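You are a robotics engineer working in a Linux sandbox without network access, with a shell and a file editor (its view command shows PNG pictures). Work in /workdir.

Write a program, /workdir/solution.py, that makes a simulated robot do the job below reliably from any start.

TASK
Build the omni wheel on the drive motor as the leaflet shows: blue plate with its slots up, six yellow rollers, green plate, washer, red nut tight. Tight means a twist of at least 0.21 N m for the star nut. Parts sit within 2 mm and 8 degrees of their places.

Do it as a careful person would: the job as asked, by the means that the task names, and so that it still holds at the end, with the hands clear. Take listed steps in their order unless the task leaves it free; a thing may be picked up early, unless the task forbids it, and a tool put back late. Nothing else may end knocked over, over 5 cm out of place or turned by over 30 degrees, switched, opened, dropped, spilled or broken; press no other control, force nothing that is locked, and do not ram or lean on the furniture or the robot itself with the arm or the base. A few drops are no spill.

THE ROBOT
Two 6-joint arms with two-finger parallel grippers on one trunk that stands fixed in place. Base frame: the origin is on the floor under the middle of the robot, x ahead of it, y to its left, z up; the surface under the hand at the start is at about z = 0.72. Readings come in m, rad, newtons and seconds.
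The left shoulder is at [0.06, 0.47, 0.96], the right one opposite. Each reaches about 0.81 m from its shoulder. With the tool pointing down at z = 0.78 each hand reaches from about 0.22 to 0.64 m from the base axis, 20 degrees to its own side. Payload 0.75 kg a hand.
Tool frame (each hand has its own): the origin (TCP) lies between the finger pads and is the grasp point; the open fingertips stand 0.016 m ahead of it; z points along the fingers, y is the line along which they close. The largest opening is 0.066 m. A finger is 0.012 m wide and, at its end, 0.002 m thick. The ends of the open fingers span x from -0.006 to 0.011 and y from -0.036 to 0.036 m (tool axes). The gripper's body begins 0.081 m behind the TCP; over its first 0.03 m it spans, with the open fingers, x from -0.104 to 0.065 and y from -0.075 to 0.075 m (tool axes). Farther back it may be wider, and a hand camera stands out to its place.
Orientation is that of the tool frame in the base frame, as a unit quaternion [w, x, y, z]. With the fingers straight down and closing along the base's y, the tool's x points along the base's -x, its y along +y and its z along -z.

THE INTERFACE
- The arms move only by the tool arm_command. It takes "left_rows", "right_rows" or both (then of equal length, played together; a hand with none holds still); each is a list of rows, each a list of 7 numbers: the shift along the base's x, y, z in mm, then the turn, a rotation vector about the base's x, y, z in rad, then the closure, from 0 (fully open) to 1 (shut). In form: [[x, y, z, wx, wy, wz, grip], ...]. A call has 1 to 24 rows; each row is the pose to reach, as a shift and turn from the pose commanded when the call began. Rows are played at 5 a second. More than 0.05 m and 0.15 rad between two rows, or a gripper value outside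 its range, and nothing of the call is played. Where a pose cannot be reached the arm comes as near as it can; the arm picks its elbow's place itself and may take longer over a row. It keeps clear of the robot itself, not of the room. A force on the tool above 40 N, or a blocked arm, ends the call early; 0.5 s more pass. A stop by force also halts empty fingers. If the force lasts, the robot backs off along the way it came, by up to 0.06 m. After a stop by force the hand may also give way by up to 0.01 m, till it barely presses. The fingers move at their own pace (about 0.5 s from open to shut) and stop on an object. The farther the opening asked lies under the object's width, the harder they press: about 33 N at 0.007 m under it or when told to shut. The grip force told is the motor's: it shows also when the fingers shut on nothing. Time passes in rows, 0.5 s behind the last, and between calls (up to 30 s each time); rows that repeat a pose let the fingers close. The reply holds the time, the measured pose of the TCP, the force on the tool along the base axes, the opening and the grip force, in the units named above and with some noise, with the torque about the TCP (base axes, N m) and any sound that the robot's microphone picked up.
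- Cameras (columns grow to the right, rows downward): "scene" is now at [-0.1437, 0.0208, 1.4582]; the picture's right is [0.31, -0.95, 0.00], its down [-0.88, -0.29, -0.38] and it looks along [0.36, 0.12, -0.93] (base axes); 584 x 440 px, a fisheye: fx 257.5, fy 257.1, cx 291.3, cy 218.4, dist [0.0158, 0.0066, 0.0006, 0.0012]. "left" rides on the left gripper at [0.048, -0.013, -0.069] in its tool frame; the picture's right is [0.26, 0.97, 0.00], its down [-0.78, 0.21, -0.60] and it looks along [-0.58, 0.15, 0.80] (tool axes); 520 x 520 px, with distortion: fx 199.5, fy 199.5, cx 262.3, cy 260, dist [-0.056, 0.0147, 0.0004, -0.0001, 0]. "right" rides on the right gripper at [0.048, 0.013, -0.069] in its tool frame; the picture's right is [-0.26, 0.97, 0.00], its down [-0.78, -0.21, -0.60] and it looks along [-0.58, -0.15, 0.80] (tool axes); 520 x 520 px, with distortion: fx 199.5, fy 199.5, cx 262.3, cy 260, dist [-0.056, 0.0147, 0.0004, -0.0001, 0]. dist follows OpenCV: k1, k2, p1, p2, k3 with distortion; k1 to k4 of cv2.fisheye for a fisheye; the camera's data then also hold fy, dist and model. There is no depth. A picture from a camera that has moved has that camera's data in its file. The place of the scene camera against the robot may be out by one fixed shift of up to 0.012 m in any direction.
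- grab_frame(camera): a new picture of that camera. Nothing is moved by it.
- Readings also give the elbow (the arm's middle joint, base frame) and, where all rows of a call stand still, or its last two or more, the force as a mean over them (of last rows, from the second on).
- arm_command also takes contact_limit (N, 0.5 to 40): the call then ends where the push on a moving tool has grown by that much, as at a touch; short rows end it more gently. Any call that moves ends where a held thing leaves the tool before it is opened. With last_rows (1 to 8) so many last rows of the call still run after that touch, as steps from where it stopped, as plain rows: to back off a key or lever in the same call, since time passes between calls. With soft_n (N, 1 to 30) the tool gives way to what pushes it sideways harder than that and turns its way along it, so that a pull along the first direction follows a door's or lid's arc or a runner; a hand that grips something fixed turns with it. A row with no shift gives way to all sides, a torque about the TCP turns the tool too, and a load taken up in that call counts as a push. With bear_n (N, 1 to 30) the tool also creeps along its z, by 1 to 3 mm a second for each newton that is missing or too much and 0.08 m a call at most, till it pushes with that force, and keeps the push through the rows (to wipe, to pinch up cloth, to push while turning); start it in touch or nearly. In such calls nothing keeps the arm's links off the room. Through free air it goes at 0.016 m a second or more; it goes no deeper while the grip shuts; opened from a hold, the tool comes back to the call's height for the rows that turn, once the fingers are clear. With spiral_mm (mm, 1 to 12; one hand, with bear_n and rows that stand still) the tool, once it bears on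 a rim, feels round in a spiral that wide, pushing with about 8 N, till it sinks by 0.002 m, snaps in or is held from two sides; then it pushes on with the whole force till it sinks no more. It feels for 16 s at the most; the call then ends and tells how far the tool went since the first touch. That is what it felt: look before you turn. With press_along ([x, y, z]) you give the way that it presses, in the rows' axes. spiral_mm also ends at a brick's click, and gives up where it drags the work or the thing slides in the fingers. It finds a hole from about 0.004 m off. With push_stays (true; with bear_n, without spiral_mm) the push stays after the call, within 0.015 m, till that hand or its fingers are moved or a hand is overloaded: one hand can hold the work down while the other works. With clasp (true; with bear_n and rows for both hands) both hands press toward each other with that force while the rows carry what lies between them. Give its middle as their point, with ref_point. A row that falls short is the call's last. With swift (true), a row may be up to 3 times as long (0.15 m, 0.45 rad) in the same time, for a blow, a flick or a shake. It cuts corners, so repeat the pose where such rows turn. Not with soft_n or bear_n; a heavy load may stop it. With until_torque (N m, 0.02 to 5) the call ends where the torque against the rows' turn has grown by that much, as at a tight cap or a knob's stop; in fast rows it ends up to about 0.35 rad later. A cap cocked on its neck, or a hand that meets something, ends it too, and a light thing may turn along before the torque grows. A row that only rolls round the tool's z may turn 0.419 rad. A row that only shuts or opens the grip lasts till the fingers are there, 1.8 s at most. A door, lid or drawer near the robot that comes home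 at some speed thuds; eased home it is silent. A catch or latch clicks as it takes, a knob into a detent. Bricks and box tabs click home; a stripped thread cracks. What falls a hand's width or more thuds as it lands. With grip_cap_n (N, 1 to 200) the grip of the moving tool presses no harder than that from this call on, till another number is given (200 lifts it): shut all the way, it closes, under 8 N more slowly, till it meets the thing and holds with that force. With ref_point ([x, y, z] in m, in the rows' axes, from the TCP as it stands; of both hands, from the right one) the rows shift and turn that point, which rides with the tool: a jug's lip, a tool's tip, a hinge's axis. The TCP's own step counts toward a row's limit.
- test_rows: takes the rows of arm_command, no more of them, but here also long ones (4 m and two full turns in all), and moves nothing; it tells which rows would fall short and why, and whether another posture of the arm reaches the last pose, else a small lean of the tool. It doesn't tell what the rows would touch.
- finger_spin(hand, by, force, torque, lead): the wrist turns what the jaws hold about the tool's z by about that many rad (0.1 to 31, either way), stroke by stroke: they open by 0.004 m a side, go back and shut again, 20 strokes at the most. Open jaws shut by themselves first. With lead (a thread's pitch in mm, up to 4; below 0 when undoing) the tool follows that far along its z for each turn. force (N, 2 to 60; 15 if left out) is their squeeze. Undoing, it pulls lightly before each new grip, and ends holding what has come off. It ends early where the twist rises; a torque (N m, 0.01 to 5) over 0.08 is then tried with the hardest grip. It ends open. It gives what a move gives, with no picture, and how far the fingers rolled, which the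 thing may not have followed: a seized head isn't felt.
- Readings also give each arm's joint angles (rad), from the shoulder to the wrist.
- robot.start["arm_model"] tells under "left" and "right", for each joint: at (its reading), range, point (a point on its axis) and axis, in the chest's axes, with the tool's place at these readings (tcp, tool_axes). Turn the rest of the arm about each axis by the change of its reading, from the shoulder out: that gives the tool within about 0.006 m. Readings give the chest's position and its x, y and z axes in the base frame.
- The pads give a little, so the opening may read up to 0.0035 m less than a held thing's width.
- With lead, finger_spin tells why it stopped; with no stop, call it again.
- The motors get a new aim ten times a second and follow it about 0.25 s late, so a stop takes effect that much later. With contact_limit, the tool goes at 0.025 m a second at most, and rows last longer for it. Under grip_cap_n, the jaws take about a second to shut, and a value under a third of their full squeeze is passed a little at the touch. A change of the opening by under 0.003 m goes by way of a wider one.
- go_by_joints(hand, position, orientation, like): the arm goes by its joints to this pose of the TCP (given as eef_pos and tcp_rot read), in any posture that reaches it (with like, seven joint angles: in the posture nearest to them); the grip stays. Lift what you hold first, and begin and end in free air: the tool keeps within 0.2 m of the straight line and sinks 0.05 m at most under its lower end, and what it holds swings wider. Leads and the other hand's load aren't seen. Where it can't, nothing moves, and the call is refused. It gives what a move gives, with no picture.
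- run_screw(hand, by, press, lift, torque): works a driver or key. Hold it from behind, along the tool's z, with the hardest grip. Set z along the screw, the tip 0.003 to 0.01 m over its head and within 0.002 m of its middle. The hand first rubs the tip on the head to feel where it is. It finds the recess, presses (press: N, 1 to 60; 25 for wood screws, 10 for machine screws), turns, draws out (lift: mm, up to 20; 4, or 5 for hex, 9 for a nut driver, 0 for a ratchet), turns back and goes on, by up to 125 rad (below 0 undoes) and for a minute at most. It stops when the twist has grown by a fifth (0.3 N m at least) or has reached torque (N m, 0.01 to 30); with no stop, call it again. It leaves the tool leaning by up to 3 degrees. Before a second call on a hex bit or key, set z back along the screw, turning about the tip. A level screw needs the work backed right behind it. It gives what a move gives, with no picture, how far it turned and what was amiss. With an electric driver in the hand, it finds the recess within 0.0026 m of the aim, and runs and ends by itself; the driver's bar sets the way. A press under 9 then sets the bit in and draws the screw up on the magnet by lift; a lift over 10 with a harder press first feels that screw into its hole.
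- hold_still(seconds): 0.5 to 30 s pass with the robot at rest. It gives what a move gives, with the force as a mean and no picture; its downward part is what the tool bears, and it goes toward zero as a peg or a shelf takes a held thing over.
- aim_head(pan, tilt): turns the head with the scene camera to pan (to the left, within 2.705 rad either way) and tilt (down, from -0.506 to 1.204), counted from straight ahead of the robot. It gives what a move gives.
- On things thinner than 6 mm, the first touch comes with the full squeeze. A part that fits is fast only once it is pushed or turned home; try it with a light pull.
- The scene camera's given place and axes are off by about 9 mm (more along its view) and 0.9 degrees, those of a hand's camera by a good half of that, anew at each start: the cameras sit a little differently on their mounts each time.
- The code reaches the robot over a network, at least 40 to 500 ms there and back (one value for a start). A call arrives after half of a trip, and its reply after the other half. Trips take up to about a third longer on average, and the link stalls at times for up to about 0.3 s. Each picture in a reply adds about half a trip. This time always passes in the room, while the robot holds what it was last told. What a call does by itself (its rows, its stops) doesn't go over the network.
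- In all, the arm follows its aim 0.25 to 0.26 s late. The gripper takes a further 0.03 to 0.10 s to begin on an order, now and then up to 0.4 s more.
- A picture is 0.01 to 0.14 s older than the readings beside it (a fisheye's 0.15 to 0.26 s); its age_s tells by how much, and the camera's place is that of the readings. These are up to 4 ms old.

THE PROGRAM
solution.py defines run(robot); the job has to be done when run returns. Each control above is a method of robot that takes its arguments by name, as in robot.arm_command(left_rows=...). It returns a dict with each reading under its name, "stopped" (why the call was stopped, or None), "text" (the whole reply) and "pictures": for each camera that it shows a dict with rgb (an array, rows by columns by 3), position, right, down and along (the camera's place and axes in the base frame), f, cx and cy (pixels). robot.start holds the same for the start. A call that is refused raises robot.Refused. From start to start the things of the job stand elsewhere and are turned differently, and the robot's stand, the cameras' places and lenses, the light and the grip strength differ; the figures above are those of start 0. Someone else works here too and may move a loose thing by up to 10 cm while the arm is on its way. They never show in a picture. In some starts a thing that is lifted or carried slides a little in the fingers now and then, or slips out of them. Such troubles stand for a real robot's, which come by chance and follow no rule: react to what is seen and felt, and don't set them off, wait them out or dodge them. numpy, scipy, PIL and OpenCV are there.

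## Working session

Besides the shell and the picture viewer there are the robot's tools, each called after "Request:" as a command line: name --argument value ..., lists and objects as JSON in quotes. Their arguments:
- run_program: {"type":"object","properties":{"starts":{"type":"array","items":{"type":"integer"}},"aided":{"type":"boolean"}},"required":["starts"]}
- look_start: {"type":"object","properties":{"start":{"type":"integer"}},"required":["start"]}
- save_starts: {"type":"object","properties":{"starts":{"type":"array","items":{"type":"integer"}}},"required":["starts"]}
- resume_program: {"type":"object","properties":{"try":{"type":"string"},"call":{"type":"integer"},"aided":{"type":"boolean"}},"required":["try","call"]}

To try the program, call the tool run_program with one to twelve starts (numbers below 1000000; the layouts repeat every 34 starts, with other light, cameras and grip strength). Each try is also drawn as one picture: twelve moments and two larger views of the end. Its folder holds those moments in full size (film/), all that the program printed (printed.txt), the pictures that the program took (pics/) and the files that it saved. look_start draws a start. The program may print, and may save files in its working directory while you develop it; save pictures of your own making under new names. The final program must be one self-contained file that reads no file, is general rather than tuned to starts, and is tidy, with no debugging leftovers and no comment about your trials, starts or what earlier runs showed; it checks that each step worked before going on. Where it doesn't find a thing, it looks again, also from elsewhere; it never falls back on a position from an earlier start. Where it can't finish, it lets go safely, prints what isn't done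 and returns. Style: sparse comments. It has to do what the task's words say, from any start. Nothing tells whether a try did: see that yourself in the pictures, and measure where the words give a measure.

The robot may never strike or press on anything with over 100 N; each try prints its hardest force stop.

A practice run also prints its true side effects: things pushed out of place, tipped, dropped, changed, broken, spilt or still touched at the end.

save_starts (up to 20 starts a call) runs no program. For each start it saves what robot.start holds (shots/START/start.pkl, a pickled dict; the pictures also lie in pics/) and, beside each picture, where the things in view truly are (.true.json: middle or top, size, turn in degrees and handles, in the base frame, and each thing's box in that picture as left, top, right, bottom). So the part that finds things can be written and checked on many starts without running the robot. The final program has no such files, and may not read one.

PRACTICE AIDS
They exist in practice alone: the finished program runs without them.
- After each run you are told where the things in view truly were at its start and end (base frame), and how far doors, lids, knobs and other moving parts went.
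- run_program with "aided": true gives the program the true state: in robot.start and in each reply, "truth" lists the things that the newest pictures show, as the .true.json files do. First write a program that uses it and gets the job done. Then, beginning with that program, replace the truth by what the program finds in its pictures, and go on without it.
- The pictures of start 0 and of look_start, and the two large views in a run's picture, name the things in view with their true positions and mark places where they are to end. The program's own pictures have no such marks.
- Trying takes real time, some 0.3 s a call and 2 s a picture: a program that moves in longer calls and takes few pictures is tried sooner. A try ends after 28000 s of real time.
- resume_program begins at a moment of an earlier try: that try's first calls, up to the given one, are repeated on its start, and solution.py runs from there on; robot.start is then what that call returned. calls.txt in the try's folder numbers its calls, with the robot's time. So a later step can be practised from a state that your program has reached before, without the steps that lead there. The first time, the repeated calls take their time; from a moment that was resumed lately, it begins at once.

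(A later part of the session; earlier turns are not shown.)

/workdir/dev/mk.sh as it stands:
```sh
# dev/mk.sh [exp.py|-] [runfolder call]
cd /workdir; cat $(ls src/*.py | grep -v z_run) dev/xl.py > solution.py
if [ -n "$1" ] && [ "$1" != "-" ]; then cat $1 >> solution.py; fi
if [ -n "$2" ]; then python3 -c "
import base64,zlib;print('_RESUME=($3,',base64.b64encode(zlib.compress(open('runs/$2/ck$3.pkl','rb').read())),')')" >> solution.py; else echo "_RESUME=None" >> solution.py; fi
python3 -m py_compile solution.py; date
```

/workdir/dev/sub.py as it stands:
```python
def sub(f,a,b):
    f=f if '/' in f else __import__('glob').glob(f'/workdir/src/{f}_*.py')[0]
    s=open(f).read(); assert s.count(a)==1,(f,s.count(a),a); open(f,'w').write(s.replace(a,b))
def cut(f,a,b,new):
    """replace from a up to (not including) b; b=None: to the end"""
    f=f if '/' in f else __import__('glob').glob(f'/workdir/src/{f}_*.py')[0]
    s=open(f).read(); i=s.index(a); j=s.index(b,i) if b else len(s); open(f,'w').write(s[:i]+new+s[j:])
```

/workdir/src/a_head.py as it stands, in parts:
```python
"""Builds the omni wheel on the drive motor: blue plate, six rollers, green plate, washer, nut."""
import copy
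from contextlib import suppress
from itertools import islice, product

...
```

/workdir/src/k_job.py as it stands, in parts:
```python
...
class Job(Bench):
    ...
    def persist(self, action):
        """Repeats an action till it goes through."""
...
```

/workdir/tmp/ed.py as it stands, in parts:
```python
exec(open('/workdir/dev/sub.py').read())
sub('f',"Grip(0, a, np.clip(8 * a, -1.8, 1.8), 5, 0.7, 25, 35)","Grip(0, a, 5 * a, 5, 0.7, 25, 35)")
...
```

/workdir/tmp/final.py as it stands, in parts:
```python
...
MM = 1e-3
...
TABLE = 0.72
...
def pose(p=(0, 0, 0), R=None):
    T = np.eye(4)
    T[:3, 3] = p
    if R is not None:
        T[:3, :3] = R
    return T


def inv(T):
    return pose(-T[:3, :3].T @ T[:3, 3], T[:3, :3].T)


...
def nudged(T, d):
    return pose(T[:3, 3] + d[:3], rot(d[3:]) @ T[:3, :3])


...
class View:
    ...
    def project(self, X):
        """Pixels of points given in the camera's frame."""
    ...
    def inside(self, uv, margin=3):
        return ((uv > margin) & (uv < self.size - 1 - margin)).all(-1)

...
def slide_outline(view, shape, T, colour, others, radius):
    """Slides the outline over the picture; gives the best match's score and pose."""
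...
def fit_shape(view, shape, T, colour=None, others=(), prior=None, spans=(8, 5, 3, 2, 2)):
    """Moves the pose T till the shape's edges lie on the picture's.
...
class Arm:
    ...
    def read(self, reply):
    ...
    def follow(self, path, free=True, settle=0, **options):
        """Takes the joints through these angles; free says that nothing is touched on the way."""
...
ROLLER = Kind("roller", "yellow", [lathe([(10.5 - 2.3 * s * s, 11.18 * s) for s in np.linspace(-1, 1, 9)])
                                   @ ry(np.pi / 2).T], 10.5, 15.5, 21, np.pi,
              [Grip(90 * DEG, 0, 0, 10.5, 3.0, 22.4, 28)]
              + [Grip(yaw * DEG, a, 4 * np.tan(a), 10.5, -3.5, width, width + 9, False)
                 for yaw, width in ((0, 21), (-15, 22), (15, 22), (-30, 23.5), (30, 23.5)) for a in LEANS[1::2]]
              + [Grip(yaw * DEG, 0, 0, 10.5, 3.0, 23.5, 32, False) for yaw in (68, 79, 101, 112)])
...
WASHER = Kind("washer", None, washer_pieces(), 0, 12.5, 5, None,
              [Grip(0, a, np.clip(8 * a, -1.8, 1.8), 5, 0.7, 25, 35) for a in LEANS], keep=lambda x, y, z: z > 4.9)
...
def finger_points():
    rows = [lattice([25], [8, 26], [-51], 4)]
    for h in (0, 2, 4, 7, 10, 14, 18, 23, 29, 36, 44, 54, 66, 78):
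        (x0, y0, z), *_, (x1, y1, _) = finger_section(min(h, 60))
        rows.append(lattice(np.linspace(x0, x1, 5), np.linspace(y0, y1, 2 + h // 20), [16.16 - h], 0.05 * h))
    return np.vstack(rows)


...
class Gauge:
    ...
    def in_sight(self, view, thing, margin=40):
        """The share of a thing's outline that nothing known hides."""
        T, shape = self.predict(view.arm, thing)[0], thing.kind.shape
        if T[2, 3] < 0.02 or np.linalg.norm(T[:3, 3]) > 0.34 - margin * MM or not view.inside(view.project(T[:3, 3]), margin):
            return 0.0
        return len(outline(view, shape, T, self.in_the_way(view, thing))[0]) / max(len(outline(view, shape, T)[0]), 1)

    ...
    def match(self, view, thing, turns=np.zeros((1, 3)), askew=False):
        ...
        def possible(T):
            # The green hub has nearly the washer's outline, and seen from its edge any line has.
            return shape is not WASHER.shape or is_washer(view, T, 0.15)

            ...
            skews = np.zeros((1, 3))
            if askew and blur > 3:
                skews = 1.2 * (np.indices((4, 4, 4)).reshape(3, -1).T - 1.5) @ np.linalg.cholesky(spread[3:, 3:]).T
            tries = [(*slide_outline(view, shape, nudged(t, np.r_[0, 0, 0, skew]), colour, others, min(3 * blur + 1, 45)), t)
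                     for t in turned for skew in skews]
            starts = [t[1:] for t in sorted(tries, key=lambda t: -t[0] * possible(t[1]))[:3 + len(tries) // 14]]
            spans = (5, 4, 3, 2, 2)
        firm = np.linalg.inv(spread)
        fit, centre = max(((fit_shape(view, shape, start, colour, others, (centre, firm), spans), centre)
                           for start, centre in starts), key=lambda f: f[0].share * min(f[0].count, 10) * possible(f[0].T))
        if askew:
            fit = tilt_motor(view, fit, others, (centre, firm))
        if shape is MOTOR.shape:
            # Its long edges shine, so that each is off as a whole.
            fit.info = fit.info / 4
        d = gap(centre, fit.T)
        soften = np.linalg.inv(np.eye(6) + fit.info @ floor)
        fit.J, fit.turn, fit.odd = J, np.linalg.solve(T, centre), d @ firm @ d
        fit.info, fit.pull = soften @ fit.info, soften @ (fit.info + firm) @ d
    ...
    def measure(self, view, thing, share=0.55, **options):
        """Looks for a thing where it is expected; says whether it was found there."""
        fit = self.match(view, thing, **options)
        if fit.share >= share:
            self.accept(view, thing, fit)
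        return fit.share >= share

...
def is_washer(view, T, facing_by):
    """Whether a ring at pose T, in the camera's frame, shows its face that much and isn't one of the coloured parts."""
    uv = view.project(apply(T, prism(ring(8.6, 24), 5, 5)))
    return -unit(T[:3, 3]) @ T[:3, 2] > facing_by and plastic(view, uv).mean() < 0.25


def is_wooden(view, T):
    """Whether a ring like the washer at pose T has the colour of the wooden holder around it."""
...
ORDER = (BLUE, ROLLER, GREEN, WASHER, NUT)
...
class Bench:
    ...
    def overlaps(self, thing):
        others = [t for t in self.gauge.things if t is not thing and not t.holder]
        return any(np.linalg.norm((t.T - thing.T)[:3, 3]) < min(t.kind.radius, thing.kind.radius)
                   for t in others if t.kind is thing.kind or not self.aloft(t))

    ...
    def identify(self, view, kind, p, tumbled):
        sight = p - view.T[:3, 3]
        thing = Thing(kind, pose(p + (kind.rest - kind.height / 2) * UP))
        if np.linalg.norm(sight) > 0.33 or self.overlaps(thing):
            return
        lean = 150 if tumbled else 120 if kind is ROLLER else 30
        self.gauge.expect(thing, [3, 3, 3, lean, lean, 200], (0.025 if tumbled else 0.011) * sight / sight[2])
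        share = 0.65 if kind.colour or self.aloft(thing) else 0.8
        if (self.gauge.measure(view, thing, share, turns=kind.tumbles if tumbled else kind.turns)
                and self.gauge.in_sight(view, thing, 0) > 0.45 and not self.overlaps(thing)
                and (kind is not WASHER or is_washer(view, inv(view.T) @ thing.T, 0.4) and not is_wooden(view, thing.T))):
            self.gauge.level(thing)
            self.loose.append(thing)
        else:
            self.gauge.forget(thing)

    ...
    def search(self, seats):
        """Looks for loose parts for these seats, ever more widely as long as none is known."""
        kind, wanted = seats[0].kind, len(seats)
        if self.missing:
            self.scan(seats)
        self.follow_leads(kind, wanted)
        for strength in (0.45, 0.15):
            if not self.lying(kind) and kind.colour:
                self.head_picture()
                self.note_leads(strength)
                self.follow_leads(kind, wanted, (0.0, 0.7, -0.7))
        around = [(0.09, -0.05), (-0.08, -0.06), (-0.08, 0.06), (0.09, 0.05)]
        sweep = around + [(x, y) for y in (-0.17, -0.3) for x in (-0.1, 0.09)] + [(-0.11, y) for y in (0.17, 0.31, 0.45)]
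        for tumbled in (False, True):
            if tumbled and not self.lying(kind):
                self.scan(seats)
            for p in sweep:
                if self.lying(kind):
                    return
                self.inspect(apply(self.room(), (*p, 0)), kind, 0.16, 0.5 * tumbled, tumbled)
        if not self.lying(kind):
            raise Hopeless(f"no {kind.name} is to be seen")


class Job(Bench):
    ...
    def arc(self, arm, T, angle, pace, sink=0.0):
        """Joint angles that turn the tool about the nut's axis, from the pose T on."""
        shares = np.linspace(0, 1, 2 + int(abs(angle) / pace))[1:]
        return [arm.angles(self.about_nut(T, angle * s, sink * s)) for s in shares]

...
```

```bash
cd /workdir; python3 - <<'E'
exec(open('/workdir/dev/sub.py').read())
sub('a',"import copy\n","import copy\nfrom collections import defaultdict\n")
sub('g',"(x0, y0, z), *_,","(x0, y0, _), *_,")
E
python3 dev/final.py tmp/fin.py; awk 'length>120 {print FILENAME": "FNR": "$0}' src/*.py | grep -v 'L("'; sed -n 41,90p src/a_head.py; cat src/b_view.py src/c_shape.py src/d_fit.py
```

```text
once: ['run']
undefined: set()
long: [573, 650, 1257, 1301, 1307, 1375, 1768, 1824, 2248, 2311, 2374] lines 2388
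src/e_arm.py: 125:         told = pose(reply[self.name + "_eef_pos"], Rotation.from_quat(np.roll(reply[self.name + "_tcp_rot"], -1)).as_matrix())
src/e_arm.py: 202:             self.play = np.r_[np.clip(self.play[:6], -0.012, 0.012), np.clip(self.play[6:], 0.3 * self.PLAY, 2 * self.PLAY)]
src/h_gauge.py: 147:         if T[2, 3] < 0.02 or np.linalg.norm(T[:3, 3]) > 0.34 - margin * MM or not view.inside(view.project(T[:3, 3]), margin):
src/h_gauge.py: 191:             tries = [(*slide_outline(view, shape, nudged(t, np.r_[0, 0, 0, skew]), colour, others, min(3 * blur + 1, 45)), t)
src/h_gauge.py: 197:                            for start, centre in starts), key=lambda f: f[0].share * min(f[0].count, 10) * possible(f[0].T))
src/i_scene.py: 16:     feet = np.stack(np.meshgrid(np.arange(0.3, 0.85, 0.008), np.arange(-0.5, 0.9, 0.008), [TABLE]), -1).reshape(-1, 1, 3)
src/k_job.py: 243:                 and (kind is not WASHER or is_washer(view, inv(view.T) @ thing.T, 0.4) and not is_wooden(view, thing.T))):
src/k_job.py: 300:         sweep = around + [(x, y) for y in (-0.17, -0.3) for x in (-0.1, 0.09)] + [(-0.11, y) for y in (0.17, 0.31, 0.45)]
src/k_job.py: 741:                     worst = ndimage.maximum_filter1d(strain, steps + 1, mode="constant", cval=np.inf, origin=-((steps + 1) // 2))
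src/k_job.py: 806:                     arm.follow(self.arc(arm, before, -wanted, 0.11, (4 if stalled else 1) * MM), False, until_torque=0.3)
src/k_job.py: 874:         names = [kind.name + "s" * (kind is ROLLER) for kind in ORDER if built.count(kind) < (6 if kind is ROLLER else 1)]
        T[:3, :3] = R
    return T


def inv(T):
    return pose(-T[:3, :3].T @ T[:3, 3], T[:3, :3].T)


def apply(T, X):
    return np.asarray(X) @ T[:3, :3].T + T[:3, 3]


def shifted(T, d):
    return pose(T[:3, 3] + d, T[:3, :3])


def unit(v):
    return v / np.maximum(np.linalg.norm(v, axis=-1, keepdims=True), 1e-12)


def wrap(a, period=2 * np.pi):
    return (a + period / 2) % period - period / 2


def heading(v):
    return np.arctan2(v[1], v[0])


def flat(a):
    return np.array([np.cos(a), np.sin(a), 0.0])


def gap(A, B):
    """Shift and turn that lead from pose A to pose B."""
    return np.r_[B[:3, 3] - A[:3, 3], rotvec(B[:3, :3] @ A[:3, :3].T)]


def nudged(T, d):
    return pose(T[:3, 3] + d[:3], rot(d[3:]) @ T[:3, :3])


def lever(pivot, point):
    """How a shift and a turn about the pivot move a pose at the point."""
    return np.block([[np.eye(3), np.cross(np.eye(3), point - pivot).T], [np.zeros((3, 3)), np.eye(3)]])


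def turn_between(a, b):
    axis = np.cross(a, b)
    return rot(unit(axis) * np.arctan2(np.linalg.norm(axis), a @ b))

# ---------------------------------------------------------------- pictures

# Hue and its half width in degrees, and the saturation at which a pixel begins to count and counts in full.
HUES = {"blue": (216, 18, 0.22, 0.38), "green": (142, 26, 0.15, 0.30),
        "red": (350, 22, 0.20, 0.38), "yellow": (51, 20, 0.42, 0.58)}


class View:
    """One picture with its lens; T is the camera's pose."""

    def __init__(self, pic):
        self.rgb = np.asarray(pic["rgb"], np.float32)
        u, _, v = np.linalg.svd(np.array([pic["right"], pic["down"], pic["along"]], float).T)
        self.T = pose(pic["position"], u @ v)
        self.f = np.array([pic["f"], pic.get("fy", pic["f"])])
        self.c = np.array([pic["cx"], pic["cy"]])
        self.k = np.r_[pic.get("dist", []), np.zeros(5)]
        self.fisheye = pic.get("model") == "fisheye"
        self.size = np.array(self.rgb.shape[1::-1])
        self.maps = {}

    def _bend(self, r2):
        k = self.k
        if self.fisheye:
            return 1 + r2 * (k[0] + r2 * (k[1] + r2 * (k[2] + r2 * k[3])))
        return 1 + r2 * (k[0] + r2 * (k[1] + r2 * k[4]))

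    def _skew(self, a):
        x, y, k = a[..., 0], a[..., 1], self.k
        r2 = x * x + y * y
        return np.stack([2 * k[2] * x * y + k[3] * (r2 + 2 * x * x),
                         k[2] * (r2 + 2 * y * y) + 2 * k[3] * x * y], -1)

    def project(self, X):
        """Pixels of points given in the camera's frame."""
        if self.fisheye:
            r = np.maximum(np.hypot(X[..., 0], X[..., 1]), 1e-9)
            t = np.arctan2(r, X[..., 2])
            a = X[..., :2] * (t * self._bend(t * t) / r)[..., None]
        else:
            a = np.clip(X[..., :2] / np.maximum(X[..., 2:], 1e-4), -4, 4)
            a = a * self._bend((a * a).sum(-1))[..., None] + self._skew(a)
        return a * self.f + self.c

    def rays(self, uv):
        d = (np.asarray(uv, float) - self.c) / self.f
        a = d
        for _ in range(12):
            a = (d if self.fisheye else d - self._skew(a)) / self._bend((a * a).sum(-1))[..., None]
        if self.fisheye:
            t = np.maximum(np.linalg.norm(a, axis=-1, keepdims=True), 1e-9)
            return np.concatenate([a * np.sin(t) / t, np.cos(t)], -1)
        return unit(np.concatenate([a, np.ones_like(a[..., :1])], -1))

    def pixels(self, X):
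        return self.project(apply(inv(self.T), X))

    def on_level(self, uv, z):
        r = self.rays(uv) @ self.T[:3, :3].T
        return self.T[:3, 3] + r * ((z - self.T[2, 3]) / np.minimum(r[..., 2], -1e-3))[..., None]

    def inside(self, uv, margin=3):
        return ((uv > margin) & (uv < self.size - 1 - margin)).all(-1)

    def sample(self, image, uv):
        shape = uv.shape[:-1]
        if uv.size == 0:
            return np.zeros(shape + image.shape[2:], np.float32)
        m = uv.reshape(shape[0], -1, 2).astype(np.float32)
        out = cv2.remap(image, m, None, cv2.INTER_LINEAR, borderMode=cv2.BORDER_REPLICATE)
        return out.reshape(shape + image.shape[2:])

    def colour(self, name):
        """How much each pixel looks like the plastic of that colour, 0 to 1."""
        if name not in self.maps:
            rgb = cv2.GaussianBlur(self.balanced(), (0, 0), 0.6)
            middle, width, pale, full = HUES[name]
            off = wrap(cv2.cvtColor(rgb, cv2.COLOR_RGB2HSV)[..., 0] - middle, 360)
            strength = (rgb.max(-1) - rgb.min(-1)) / (rgb.max(-1) + 12)
            if name == "yellow":
                # Wood is more orange and paler.
                strength = strength + 0.012 * np.minimum(off + 11, 15)
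            self.maps[name] = (ramp(np.abs(off), width + 8, width) * ramp(strength, pale, full)).astype(np.float32)
        return self.maps[name]

    def slopes(self):
        """Gradients of the brightness, relative to it."""
        if "slopes" not in self.maps:
            grey = cv2.GaussianBlur(np.log(self.rgb.mean(-1) + 30), (0, 0), 0.9)
            self.maps["slopes"] = np.dstack(np.gradient(grey)[::-1])
        return self.maps["slopes"]

    def balanced(self):
        """The picture with the colour cast taken out, going by its greyish parts."""
        if "balanced" not in self.maps:
            px = self.rgb[::4, ::4].reshape(-1, 3)
            top, low = px.max(1), px.min(1)
            grey = px[(top > 50) & (top < 245) & (top - low < 0.33 * top)]
            cast = np.median(grey / grey.mean(1, keepdims=True), 0) if len(grey) > 200 else np.ones(3)
            self.maps["balanced"] = self.rgb / cast.astype(np.float32)
        return self.maps["balanced"]


def ramp(v, zero, one):
    return np.clip((v - zero) / (one - zero), 0, 1)


# ---------------------------------------------------------------- shapes

class Shape:
    """A union of convex pieces, with points strewn along their edges.

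    keep picks the points that are fit to measure by; creases says whether edges within the outline show."""

    def __init__(self, pieces, spacing=0.8 * MM, keep=None, creases=False):
        planes, self.starts, self.creases, rows = [], [], creases, []
        for corners in pieces:
            hull = ConvexHull(corners)
            self.starts.append(sum(map(len, planes)))
            planes.append(hull.equations[np.unique(hull.equations.round(6), axis=0, return_index=True)[1]])
            for i, (tri, near) in enumerate(zip(hull.simplices, hull.neighbors)):
                for k, j in enumerate(near):
                    n1, n2 = hull.equations[i, :3], hull.equations[j, :3]
                    if j < i or n1 @ n2 > 1 - 1e-7:
                        continue
                    a, b = corners[np.delete(tri, k)]
                    length = np.linalg.norm(b - a)
                    count = max(1, round(length / spacing))
                    for s in (np.arange(count) + 0.5) / count:
                        rows.append(np.r_[a + s * (b - a), (b - a) / length, n1, n2, length / count])
        self.planes = np.vstack(planes).astype(np.float32)
        rows = np.array(rows)
        for a, b in ((1, 1), (1, -0.3), (-0.3, 1)):
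            rows = rows[self.depth(rows[:, :3] + 0.1 * MM * (a * rows[:, 6:9] + b * rows[:, 9:12])) > 0.005 * MM]
        rows = rows[keep(*rows[:, :3].T / MM)] if keep else rows
        self.points, self.tangents, self.n1, self.n2 = (rows[:, i:i + 3] for i in (0, 3, 6, 9))
        self.lengths = rows[:, 12]
        self.size = np.linalg.norm(np.vstack(pieces), axis=1).max()

    def depth(self, X):
        """Roughly how far points lie outside the shape."""
        d = X @ self.planes[:, :3].T + self.planes[:, 3]
        return np.maximum.reduceat(d, self.starts, axis=1).min(1)

    def reach(self, eye, directions):
        """Length of each ray up to the shape, infinite where it misses."""
        slope = directions.astype(np.float32) @ self.planes[:, :3].T
        slope[slope == 0] = 1e-12
        t = -(self.planes[:, :3] @ eye + self.planes[:, 3]).astype(np.float32) / slope
        enter = np.maximum.reduceat(np.where(slope < 0, t, 0), self.starts, axis=1)
        leave = np.minimum.reduceat(np.where(slope > 0, t, np.inf), self.starts, axis=1)
        return np.where(enter < leave, enter, np.inf).min(1)

    def reach_from_camera(self, T, rays):
        return self.reach(inv(T)[:3, 3], rays @ T[:3, :3])


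def prism(outline, z0, z1):
    outline = np.asarray(outline, float)
    return np.vstack([np.c_[outline, np.full(len(outline), z)] for z in (z0, z1)]) * MM


def box(low, high):
    return prism([(x, y) for x in (low[0], high[0]) for y in (low[1], high[1])], low[2], high[2])


def ring(radius, n, phase=0.0):
    a = phase + 2 * np.pi * np.arange(n) / n
    return radius * np.c_[np.cos(a), np.sin(a)]


def square(half):
    return ring(half * np.sqrt(2), 4, np.pi / 4)


def hexagon(apothem, phase=0.0):
    return ring(apothem / np.cos(SIXTH / 2), 6, phase)


def lathe(profile, n=32):
    """A convex body of revolution from (radius, height) pairs in mm."""
    return np.vstack([np.c_[ring(r, n), np.full(n, z)] for r, z in profile]) * MM


def sixfold(pieces):
    return [p @ rz(k * SIXTH).T for k in range(6) for p in pieces]


def hex_sector(inner, outer, z0, z1):
    t = np.tan(SIXTH / 2)
    return prism([(inner, -inner * t), (inner, inner * t), (outer, outer * t), (outer, -outer * t)], z0, z1)


def post(core, half, rim, z0, z1):
    """The wedge between two roller pockets."""
    first = np.arcsin(half / rim)
    arc = [rim * flat(a)[:2] for a in np.linspace(first, SIXTH - first, 5)]
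    foot = np.array([core, half, 0])
    return prism(arc + [foot[:2], (rz(SIXTH) @ (foot * [1, -1, 1]))[:2]], z0, z1)


# ---------------------------------------------------------------- fitting shapes to pictures

def outline(view, shape, T, others=(), clear=2.5):
    """Visible edge points of a shape at pose T in the camera's frame.

    Gives their indices, pixels and outward normals in the picture. The others are shapes with
    their poses, which hide it where they are in front, or anywhere if they look the same."""
    eye = inv(T)[:3, 3]
    sight = shape.points - eye
    f1, f2 = (sight * shape.n1).sum(1) < 0, (sight * shape.n2).sum(1) < 0
    wanted = f1 != f2
    if shape.creases:
        wanted |= f1 & f2 & ((shape.n1 * shape.n2).sum(1) < 0.8)
    idx = np.flatnonzero(wanted)
    X = apply(T, shape.points[idx])
    uv = view.project(X)
    along = view.project(X + 0.1 * MM * shape.tangents[idx] @ T[:3, :3].T) - uv
    normal = unit(along[:, ::-1] * [1, -1])
    side = view.project(X + 0.1 * MM * (shape.n1[idx] + shape.n2[idx]) @ T[:3, :3].T) - uv
    normal *= np.where((normal * side).sum(1) < 0, -1, 1)[:, None]
    ok = view.inside(uv, 5) & (X[:, 2] > 0.01) & (np.linalg.norm(along, axis=1) > 0.02 * view.f[0] * MM / X[:, 2])
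    idx, X, uv, normal = idx[ok], X[ok], uv[ok], normal[ok]
    if len(idx) == 0:
        return idx, uv, normal
    far = np.linalg.norm(X, axis=1)
    if shape.creases:
        ok = shape.reach_from_camera(T, view.rays(uv + 0.3 * normal)) > far - 1.0 * MM
    else:
        ok = np.ones(len(idx), bool)
        for d in (0.3, clear):
            ok[ok] = np.isinf(shape.reach_from_camera(T, view.rays(uv[ok] + d * normal[ok])))
    for other, where in others:
        for d in (-clear, clear):
            ok[ok] = other.reach_from_camera(where, view.rays(uv[ok] + d * normal[ok])) > far[ok] + (other is shape)
    return idx[ok], uv[ok], normal[ok]


def colour_edges(view, colour, uv, normal, span):
    """Offsets along the normals to where the colour ends, and how sure each is."""
    steps = np.arange(-span - 2, span + 2.01, 0.5)
    v = view.sample(view.colour(colour), uv[:, None] + steps[:, None] * normal[:, None])
    drop = (v[:, :-8] + v[:, 2:-6] - v[:, 6:-2] - v[:, 8:]) / 2
    steps = steps[4:-4]
    best = np.argmax(drop * np.exp(-0.5 * (steps / (1.2 * span)) ** 2), 1)
    sure = drop[np.arange(len(uv)), best]
    offset = steps[best]
    fine = np.arange(-2.5, 2.51, 0.5)
    for _ in range(2):
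        c = view.sample(view.rgb, uv[:, None] + (offset[:, None] + fine)[..., None] * normal[:, None])
        inner, outer = c[:, :2].mean(1), c[:, -2:].mean(1)
        across = inner - outer
        share = ((c - outer[:, None]) * across[:, None]).sum(-1) / ((across * across).sum(-1)[:, None] + 1)
        offset = offset + np.clip(np.clip(share, 0, 1).sum(1) * 0.5 - 2.75, -1.2, 1.2)
    return offset, ramp(sure, 0.2, 0.5)


def plain_edges(view, uv, normal, span):
    """The same for any edge, whatever its colours."""
    steps = np.arange(-span - 1.5, span + 1.51, 0.5)
    along = normal[:, None, ::-1] * [1, -1]
    at = uv[:, None] + steps[:, None] * normal[:, None]
    c = sum(view.sample(view.rgb, at + s * along) for s in (-1, 0, 1)) / 3
    rise = np.linalg.norm(c[:, 4:] - c[:, :-4], axis=-1) / ((c[:, 4:] + c[:, :-4]).mean(-1) + 60)
    steps = steps[2:-2]
    peak = (rise[:, 1:-1] >= rise[:, :-2]) & (rise[:, 1:-1] >= rise[:, 2:])
    worth = np.minimum(rise[:, 1:-1], 0.25) * peak * np.exp(-0.5 * (steps[1:-1] / (0.6 * span)) ** 2)
    best, row = np.argmax(worth, 1) + 1, np.arange(len(uv))
    a, b, c = rise[row, best - 1], rise[row, best], rise[row, best + 1]
    offset = steps[best] + 0.5 * np.clip((a - c) / (2 * (a - 2 * b + c) - 1e-9), -0.5, 0.5)
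    return offset, ramp(b, 0.03, 0.12) * (worth.max(1) > 0)


def slide_outline(view, shape, T, colour, others, radius):
    """Slides the outline over the picture; gives the best match's score and pose."""
    _, uv, normal = outline(view, shape, T, others)
    if len(uv) < 12:
        return 0.0, T
    picked = np.linspace(0, len(uv) - 1, min(len(uv), 160)).astype(int)
    radius = int(np.ceil(radius))
    image = view.colour(colour)[..., None] if colour else view.slopes()
    image = np.pad(image, ((radius, radius), (radius, radius), (0, 0)), mode="edge")

    def window(at):
        u, v = np.round(at).astype(int)
        return image[v:v + 2 * radius + 1, u:u + 2 * radius + 1]

    if colour:
        score = sum(window(p - 1.5 * n) - window(p + 1.5 * n) for p, n in zip(uv[picked], normal[picked]))[..., 0]
    else:
        score = sum(np.clip((np.abs(window(p) @ n) - np.abs(window(p) @ [n[1], -n[0]])) / 0.05, -0.5, 1)
                    for p, n in zip(uv[picked], normal[picked]))
    best = np.array(np.unravel_index(np.argmax(score), score.shape))[::-1] - radius
    middle = uv.mean(0)
    R = turn_between(*view.rays(np.array([middle, middle + best])))
    pivot = view.rays(middle) * np.linalg.norm(apply(T, shape.points.mean(0)))
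    return score.max() / len(picked), shifted(T, R @ pivot - pivot)


def shift_dark_shape(view, shape, T):
    """Some shifts of a dark shape in space that leave it darker just inside its outline than just outside."""
    idx, _, normal = outline(view, shape, T)
    idx, normal = idx[::2], normal[::2]
    light = cv2.GaussianBlur(np.log(view.rgb.mean(-1) + 20), (0, 0), 1.0)
    weight = 1 / (shape.points[:, 2].max() + 6 * MM - shape.points[idx, 2])

    def scores(T, step, count):
        shifts = np.moveaxis(np.mgrid[(slice(-count, count + 1),) * 3], 0, -1) * step
        uv = view.project(apply(T, shape.points[idx]) + shifts.reshape(-1, 1, 3))
        rise = view.sample(light, uv + 2000 * step * normal) - view.sample(light, uv - 2000 * step * normal)
        return shifts, (np.clip(rise, -0.35, 0.35) @ weight).reshape(shifts.shape[:3])

    shifts, score = scores(T, 2 * MM, 10)
    peaks = score == ndimage.maximum_filter(score, 3)
    for shift in shifts[peaks][np.argsort(-score[peaks])[:5]]:
        shifts, score = scores(shifted(T, shift), 0.6 * MM, 3)
        yield shifted(T, shift + shifts[score == score.max()][0])


class Fit:
    """A shape's pose in the camera's frame, with what the picture tells about it.

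    share is the part of the outline that was found, count its length in steps of four pixels."""

    def __init__(self, T, info, share, count):
        self.T, self.info, self.share, self.count = T, info, share, count


def fit_shape(view, shape, T, colour=None, others=(), prior=None, spans=(8, 5, 3, 2, 2)):
    """Moves the pose T till the shape's edges lie on the picture's.

    prior is (pose, 6x6 information) for shifts and turns about the shape's origin."""
    T0, firm = prior if prior else (T, np.diag([1 / 0.05 ** 2] * 3 + [1 / 0.5 ** 2] * 3))
    for span in spans:
        idx, uv, normal = outline(view, shape, T, others)
        if len(idx) < 12:
            return Fit(T, np.zeros((6, 6)), 0.0, 0.0)
        offset, sure = colour_edges(view, colour, uv, normal, span) if colour else plain_edges(view, uv, normal, span)
        goal = uv + offset[:, None] * normal
        # Neighbouring pixels tell much the same, so a point counts by the length that it stands for.
        X = apply(T, shape.points[idx])
        ends = view.project(X + shape.lengths[idx, None] * shape.tangents[idx] @ T[:3, :3].T)
        weight = np.minimum(np.linalg.norm(ends - uv, axis=1), 4) / 4
        for _ in range(3):
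            X = apply(T, shape.points[idx])
            at = view.project(X)
            slope = np.stack([((view.project(X + 1e-5 * e) - at) * normal).sum(1) for e in np.eye(3)], 1) / 1e-5
            J = np.c_[slope, np.cross(X - T[:3, 3], slope)]
            miss = ((goal - at) * normal).sum(1)
            scale = 0.25 * span
            w = weight * sure / (1 + (miss / scale) ** 2) ** 2 / max(scale, 0.5) ** 2
            info = J.T @ (J * w[:, None])
            T = nudged(T, np.linalg.solve(info + firm, J.T @ (w * miss) + firm @ gap(T, T0)))
    count = (weight * (np.abs(miss) < 1.0) * (sure > 0.3)).sum()
    return Fit(T, info, count / weight.sum(), count)
```

```bash
cd /workdir; cat > tmp/ed.py <<'E'
exec(open('/workdir/dev/sub.py').read())
sub('e','''        told = pose(reply[self.name + "_eef_pos"], Rotation.from_quat(np.roll(reply[self.name + "_tcp_rot"], -1)).as_matrix())
''','''        turn = Rotation.from_quat(np.roll(reply[self.name + "_tcp_rot"], -1))
        told = pose(reply[self.name + "_eef_pos"], turn.as_matrix())
''')
sub('e','''            self.play = np.r_[np.clip(self.play[:6], -0.012, 0.012), np.clip(self.play[6:], 0.3 * self.PLAY, 2 * self.PLAY)]
''','''            self.play[:6] = np.clip(self.play[:6], -0.012, 0.012)
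            self.play[6:] = np.clip(self.play[6:], 0.3 * self.PLAY, 2 * self.PLAY)
''')
sub('h','''        if T[2, 3] < 0.02 or np.linalg.norm(T[:3, 3]) > 0.34 - margin * MM or not view.inside(view.project(T[:3, 3]), margin):
''','''        p = T[:3, 3]
        if p[2] < 0.02 or np.linalg.norm(p) > 0.34 - margin * MM or not view.inside(view.project(p), margin):
''')
sub('h','''            tries = [(*slide_outline(view, shape, nudged(t, np.r_[0, 0, 0, skew]), colour, others, min(3 * blur + 1, 45)), t)
''','''            radius = min(3 * blur + 1, 45)
            tries = [(*slide_outline(view, shape, nudged(t, np.r_[0, 0, 0, skew]), colour, others, radius), t)
''')
sub('h','''        fit, centre = max(((fit_shape(view, shape, start, colour, others, (centre, firm), spans), centre)
                           for start, centre in starts), key=lambda f: f[0].share * min(f[0].count, 10) * possible(f[0].T))
''','''        fits = [(fit_shape(view, shape, start, colour, others, (at, firm), spans), at) for start, at in starts]
        fit, centre = max(fits, key=lambda f: f[0].share * min(f[0].count, 10) * possible(f[0].T))
''')
sub('i','''    feet = np.stack(np.meshgrid(np.arange(0.3, 0.85, 0.008), np.arange(-0.5, 0.9, 0.008), [TABLE]), -1).reshape(-1, 1, 3)
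''','''    grid = np.meshgrid(np.arange(0.3, 0.85, 0.008), np.arange(-0.5, 0.9, 0.008), [TABLE])
    feet = np.stack(grid, -1).reshape(-1, 1, 3)
''')
sub('k','''        if (self.gauge.measure(view, thing, share, turns=kind.tumbles if tumbled else kind.turns)
                and self.gauge.in_sight(view, thing, 0) > 0.45 and not self.overlaps(thing)
                and (kind is not WASHER or is_washer(view, inv(view.T) @ thing.T, 0.4) and not is_wooden(view, thing.T))):
''','''        found = (self.gauge.measure(view, thing, share, turns=kind.tumbles if tumbled else kind.turns)
                 and self.gauge.in_sight(view, thing, 0) > 0.45 and not self.overlaps(thing))
        if found and kind is WASHER:
            found = is_washer(view, inv(view.T) @ thing.T, 0.4) and not is_wooden(view, thing.T)
        if found:
''')
sub('k','''        around = [(0.09, -0.05), (-0.08, -0.06), (-0.08, 0.06), (0.09, 0.05)]
        sweep = around + [(x, y) for y in (-0.17, -0.3) for x in (-0.1, 0.09)] + [(-0.11, y) for y in (0.17, 0.31, 0.45)]
''','''        sweep = [(0.09, -0.05), (-0.08, -0.06), (-0.08, 0.06), (0.09, 0.05)]
        sweep += [(x, y) for y in (-0.17, -0.3) for x in (-0.1, 0.09)] + [(-0.11, y) for y in (0.17, 0.31, 0.45)]
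''')
sub('k','''                    worst = ndimage.maximum_filter1d(strain, steps + 1, mode="constant", cval=np.inf, origin=-((steps + 1) // 2))
''','''                    worst = np.array([max(strain[i:i + steps + 1]) for i in range(len(yaws) - steps)])
''')
sub('k','''                try:
                    arm.follow(self.arc(arm, before, -wanted, 0.11, (4 if stalled else 1) * MM), False, until_torque=0.3)
''','''                sink = (4 if stalled else 1) * MM
                try:
                    arm.follow(self.arc(arm, before, -wanted, 0.11, sink), False, until_torque=0.3)
''')
sub('k','''        names = [kind.name + "s" * (kind is ROLLER) for kind in ORDER if built.count(kind) < (6 if kind is ROLLER else 1)]
        return ", ".join(names + ["tightening"])''','''        lacking = [kind for kind in ORDER if built.count(kind) < (6 if kind is ROLLER else 1)]
        return ", ".join([kind.name + "s" * (kind is ROLLER) for kind in lacking] + ["tightening"])''')
E
python3 tmp/ed.py; python3 dev/final.py tmp/fin.py; python3 - <<'E'
import pickle,glob,numpy as np
for f in sorted(glob.glob('/workdir/runs/02[37]*/log.pkl')):
    F,C=pickle.load(open(f,'rb')); last={}; R=[]
    for n,name,k,r in C:
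        t=r.get('truth')
        if not t or name!='grab_frame': continue
        t=t['things'] if isinstance(t,dict) else t
        for x in t: last[x['name']]=(n,x)
        rr=[x for x in t if x['name']=='wheel roller']
        if len(rr)>=3: R=(n,rr)
    m=np.array([v for k,v in last.items() if 'motor' in k][0][1]['centre'])
    w=lambda a:(a+30)%60-30
    print(f[14:-8],len(C),[(k[:5],last[k][0],w(last[k][1]['yaw']-30),last[k][1]['tilt'],((np.array(last[k][1]['centre'])-m)[:2]*1e3).round().astype(int).tolist()) for k in('slotted plate','cover plate','thick washer')],R[0],[(round(np.linalg.norm((x['centre']-m)[:2])*1e3),round(x['centre'][2]*1e3)-807,w(x['yaw'])) for x in R[1]])
E
```

```text
once: ['run']
undefined: set()
long: [] lines 2396Traceback (most recent call last):
  File "<stdin>", line 11, in <module>
IndexError: list index out of range
```

```bash
cd /workdir; cat > tmp/end.py <<'E'
import pickle,glob,json,sys,numpy as np
for f in sorted(glob.glob(f'/workdir/runs/{sys.argv[1]}*/log.pkl')):
    F,C=pickle.load(open(f,'rb')); last={}; R=[]
    for n,name,k,r in C:
        t=r.get('truth')
        if not t or name!='grab_frame': continue
        t=t['things'] if isinstance(t,dict) else t
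        for x in t: last[x['name']]=(n,x)
        rr=[x for x in t if x['name']=='wheel roller']
        if len(rr)>=3: R=(n,rr)
    if 'thick washer' not in last or 'cover plate' not in last: continue
    m=np.array(last['star nut'][1]['centre'])
    w=lambda a:(a+30)%60-30
    print(f[14:-8],len(C),[(k[:5],last[k][0],w(last[k][1]['yaw']-30),last[k][1]['tilt'],((np.array(last[k][1]['centre'])-m)[:2]*1e3).round().astype(int).tolist()) for k in('slotted plate','cover plate','thick washer')],R[0],[(round(np.linalg.norm((x['centre']-m)[:2])*1e3),round(x['centre'][2]*1e3)-807,w(x['yaw'])) for x in R[1]])
print(list(last)); print(last['cover plate'])
E
python3 tmp/end.py '02[37]'
```

```text
023_start34 618 [('slott', 607, -1.0, 0, [0, 0]), ('cover', 607, -1.0, 0, [0, 0]), ('thick', 607, -23.0, 0, [0, 1])] 607 [(35, 0, -1.0), (33, 0, 0.0), (34, 0, -1.0), (34, 0, -1.0), (34, 0, -1.0), (34, 0, -1.0)]
023_start35 277 [('slott', 277, 15.0, 0, [91, 82]), ('cover', 277, 11.0, 0, [223, -8]), ('thick', 101, 5.0, 0, [99, -3])] 277 [(282, -77, -29.0), (267, -77, 25.0), (247, -77, -5.0)]
023_start38 525 [('slott', 519, 2.0, 0, [0, 0]), ('cover', 519, 2.0, 0, [0, 0]), ('thick', 519, 25.0, 0, [-1, 0])] 519 [(34, 0, 2.0), (34, 0, 2.0), (34, 0, 2.0), (34, 0, 2.0), (34, 0, 2.0), (33, 0, 2.0)]
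023_start40 503 [('slott', 494, 0.0, 0, [0, 0]), ('cover', 494, -1.0, 0, [0, 0]), ('thick', 494, 7.0, 0, [0, -1])] 494 [(34, 0, 0.0), (34, 0, -1.0), (34, 0, -1.0), (34, 0, 0.0), (34, 0, 0.0), (34, 0, -1.0)]
023_start43 562 [('slott', 553, -3.0, 0, [0, 0]), ('cover', 553, -3.0, 0, [0, 0]), ('thick', 553, 10.0, 0, [0, 0])] 553 [(35, 0, -3.0), (34, 0, -3.0), (33, 0, -3.0), (34, 0, -2.0), (34, 0, -3.0), (34, 0, -3.0)]
023_start49 699 [('slott', 690, 0.0, 0, [0, 0]), ('cover', 690, 0.0, 0, [0, 0]), ('thick', 690, -19.0, 0, [0, 0])] 690 [(34, 0, 0.0), (34, 0, 0.0), (34, 0, 0.0), (34, 0, 0.0), (34, 0, 1.0)]
023_start52 550 [('slott', 541, 1.0, 0, [0, 0]), ('cover', 541, 2.0, 0, [0, 0]), ('thick', 541, -8.0, 0, [0, 0])] 541 [(34, 0, 1.0), (34, 0, 1.0), (33, 0, 1.0), (34, 0, 1.0), (34, 0, 2.0), (34, 0, 2.0)]
023_start55 612 [('slott', 605, 5.0, 0, [0, 0]), ('cover', 605, 5.0, 0, [0, 0]), ('thick', 605, 7.0, 0, [0, 0])] 605 [(34, 0, 5.0), (34, 0, 5.0), (34, 0, 6.0), (34, 0, 5.0), (34, 0, 6.0), (34, 0, 5.0)]
023_start57 615 [('slott', 607, 0.0, 0, [0, 0]), ('cover', 607, 0.0, 0, [0, 0]), ('thick', 607, 15.0, 0, [0, 0])] 607 [(34, 0, 0.0), (34, 0, 1.0), (34, 0, 0.0), (34, 0, 0.0), (33, 0, 0.0), (34, 0, 0.0)]
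023_start62 580 [('slott', 571, 0.0, 0, [0, 0]), ('cover', 571, -1.0, 0, [0, 0]), ('thick', 571, 29.0, 0, [-1, 0])] 571 [(34, 0, 0.0), (34, 0, 0.0), (34, 0, 0.0), (34, 0, 0.0), (34, 0, -1.0), (34, 0, 0.0)]
023_start64 604 [('slott', 599, 1.0, 0, [-130, 293]), ('cover', 599, 1.0, 0, [-130, 293]), ('thick', 599, 3.0, 47, [-117, 308])] 599 [(290, 0, 1.0), (352, 0, 1.0), (348, 0, 1.0), (294, 0, 1.0), (326, 0, 0.0), (319, 0, 1.0)]
023_start65 540 [('slott', 532, 1.0, 0, [0, 0]), ('cover', 532, 1.0, 0, [0, 0]), ('thick', 532, 11.0, 0, [0, -1])] 532 [(34, 0, 1.0), (33, 0, 1.0), (34, 0, 1.0), (34, 0, 1.0), (34, 0, 1.0), (34, 0, 1.0)]
027_start69 666 [('slott', 654, 1.0, 0, [0, 0]), ('cover', 654, 2.0, 0, [0, 0]), ('thick', 654, 28.0, 0, [0, -1])] 654 [(33, 0, 1.0), (34, 0, 1.0), (34, 0, 1.0), (33, 0, 2.0), (34, 0, 1.0), (34, 0, 1.0)]
027_start71 572 [('slott', 559, 1.0, 0, [0, 0]), ('cover', 559, 0.0, 0, [0, 0]), ('thick', 559, 19.0, 0, [0, 1])] 559 [(34, 0, 0.0), (34, 0, 0.0), (34, 0, 1.0), (35, 0, 1.0), (33, 0, 0.0), (34, 0, 0.0)]
027_start73 581 [('slott', 581, 0.0, 0, [-132, -16]), ('cover', 581, 0.0, 0, [-132, -16]), ('thick', 581, 7.0, 0, [-132, -16])] 581 [(133, 0, 0.0), (164, 0, 1.0), (141, 0, 0.0), (107, 0, 0.0), (103, 0, 0.0), (161, 0, 0.0)]
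027_start75 574 [('slott', 556, 1.0, 0, [0, 0]), ('cover', 556, 1.0, 0, [0, 0]), ('thick', 556, 10.0, 0, [0, 1])] 556 [(34, 0, 1.0), (34, 0, 1.0), (34, 0, 1.0), (34, 0, 1.0), (34, 0, 1.0), (34, 0, 1.0)]
027_start78 536 [('slott', 519, 0.0, 0, [0, 0]), ('cover', 519, 0.0, 0, [0, 0]), ('thick', 519, 28.0, 0, [1, 0])] 519 [(34, 0, 0.0), (34, 0, 0.0), (34, 0, -1.0), (34, 0, 0.0), (34, 0, 0.0), (34, 0, -1.0)]
027_start84 589 [('slott', 571, -2.0, 0, [0, 0]), ('cover', 571, -1.0, 0, [0, 0]), ('thick', 571, -12.0, 0, [1, 0])] 571 [(34, 0, -1.0), (34, 0, -1.0), (33, 0, -2.0), (34, 0, -1.0), (33, 0, -1.0), (34, 0, -2.0)]
027_start87 703 [('slott', 693, 3.0, 0, [0, 0]), ('cover', 693, 3.0, 0, [0, 0]), ('thick', 693, 7.0, 0, [0, 0])] 693 [(34, 0, 3.0), (34, 0, 3.0), (34, 0, 2.0), (33, 0, 3.0), (34, 0, 3.0), (34, 0, 3.0)]
027_start90 555 [('slott', 544, -1.0, 0, [0, 0]), ('cover', 544, -1.0, 0, [0, 0]), ('thick', 544, -7.0, 0, [0, 0])] 544 [(33, 0, 0.0), (34, 0, -1.0), (34, 0, 0.0), (34, 0, -1.0), (34, 0, -1.0), (34, 0, -1.0)]
027_start93 557 [('slott', 542, 4.0, 0, [0, 0]), ('cover', 542, 4.0, 0, [0, 0]), ('thick', 542, 4.0, 0, [0, 0])] 542 [(34, 0, 4.0), (34, 0, 4.0), (34, 0, 4.0), (34, 0, 5.0), (34, 0, 4.0), (34, 0, 4.0)]
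027_start94 652 [('slott', 639, -1.0, 0, [0, 0]), ('cover', 639, -1.0, 0, [0, 0]), ('thick', 639, -7.0, 0, [0, 0])] 639 [(34, 0, -1.0), (34, 0, -1.0), (34, 0, -1.0), (34, 0, -1.0), (34, 0, -2.0)]
027_start97 559 [('slott', 546, -2.0, 0, [0, 0]), ('cover', 546, -2.0, 0, [0, 0]), ('thick', 546, 12.0, 0, [-1, 0])] 546 [(34, 0, -2.0), (34, 0, -2.0), (34, 0, -2.0), (33, 0, -2.0), (34, 0, -2.0), (34, 0, -3.0)]
027_start98 558 [('slott', 557, 1.0, 0, [-130, 293]), ('cover', 557, 1.0, 0, [-130, 293]), ('thick', 557, 14.0, 0, [-282, 114])] 557 [(319, 0, 1.0), (349, 0, 1.0), (290, 0, 1.0), (352, 0, 1.0), (326, 0, 1.0)]
['slotted plate', 'wheel roller', 'cover plate', 'thick washer', 'star nut', 'roller holder', 'wheel leaflet', 'plate holder']
(557, {'name': 'cover plate', 'centre': [0.45, 0.165, 0.818], 'size': [0.082, 0.085, 0.016], 'yaw': 151.0, 'tilt': 0, 'foot_top_z': [0.81, 0.826]})
```

```bash
cd /workdir; cat > tmp/cap.py <<'E'
_CAP=[1500,18]
def resume(job):
    job.trim=defaultdict(float); job.leads=defaultdict(list,job.leads); job.setbacks=[]
    job.persist(job.advance); print('seats',[s.kind.name[0] for s in job.seats if s.part])
E
sh dev/mk.sh tmp/cap.py 027_start98 503; grep -n "^50[2-4]\b" runs/027_start98/calls.txt | cut -c1-150; head -3 runs/027_start98/calls.txt | cut -c1-200
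```

```text
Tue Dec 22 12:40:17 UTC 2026
502:502 1109.0 s grab_frame
503:503 1111.2 s hold_still
504:504 1119.1 s arm_command
1 1.2 s go_by_joints
2 3.8 s arm_command
3 5.1 s go_by_joints
```

Request:
resume_program --try "027_start98" --call 503 --aided true

```text
start 98: the program ran to its end; ended at 1250 s after 67 calls; force stops 0; side effects: none; picture: runs/028_start98/film.png
truly, at the start (base frame, m): slotted plate middle [0.42, -0.031, 0.742], turned -97.0 degrees; wheel roller middle [0.347, 0.51, 0.73], turned -61.0 degrees; wheel roller middle [0.333, 0.192, 0.73], turned -40.0 degrees; wheel roller middle [0.293, 0.04, 0.73], turned -171.0 degrees; wheel roller middle [0.553, 0.135, 0.73], turned 37.0 degrees; wheel roller middle [0.296, 0.137, 0.73], turned 155.0 degrees; wheel roller middle [0.474, 0.06, 0.73], turned -23.0 degrees; cover plate middle [0.593, -0.003, 0.728], turned 51.0 degrees; thick washer middle [0.396, -0.113, 0.741], turned -107.0 degrees; star nut middle [0.58, -0.128, 0.732], turned -144.0 degrees; plate holder middle [0.412, -0.06, 0.731], turned -107.0 degrees; roller holder middle [0.355, 0.35, 0.726], turned -90.0 degrees
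truly, at the end (base frame, m): slotted plate middle [0.45, 0.165, 0.805], turned -28.0 degrees; wheel roller middle [0.421, 0.148, 0.807], turned 122.0 degrees; wheel roller middle [0.48, 0.149, 0.807], turned 62.0 degrees; wheel roller middle [0.42, 0.181, 0.807], turned -118.0 degrees; wheel roller middle [0.451, 0.131, 0.807], turned -178.0 degrees; wheel roller middle [0.479, 0.183, 0.807], turned 122.0 degrees; cover plate middle [0.45, 0.165, 0.818], turned 151.0 degrees; thick washer middle [0.451, 0.165, 0.828], turned -22.0 degrees; star nut middle [0.58, -0.128, 0.732], turned -144.0 degrees; roller holder middle [0.355, 0.35, 0.726], turned -90.0 degrees; plate holder middle [0.418, -0.067, 0.731], turned -108.0 degrees; wheel leaflet middle [0.535, 0.454, 0.853], turned -90.0 degrees
seats ['b', 'r', 'r', 'r', 'r', 'r', 'r', 'g', 'w']
real 218 sim 1249 calls 570 troubles 2
```

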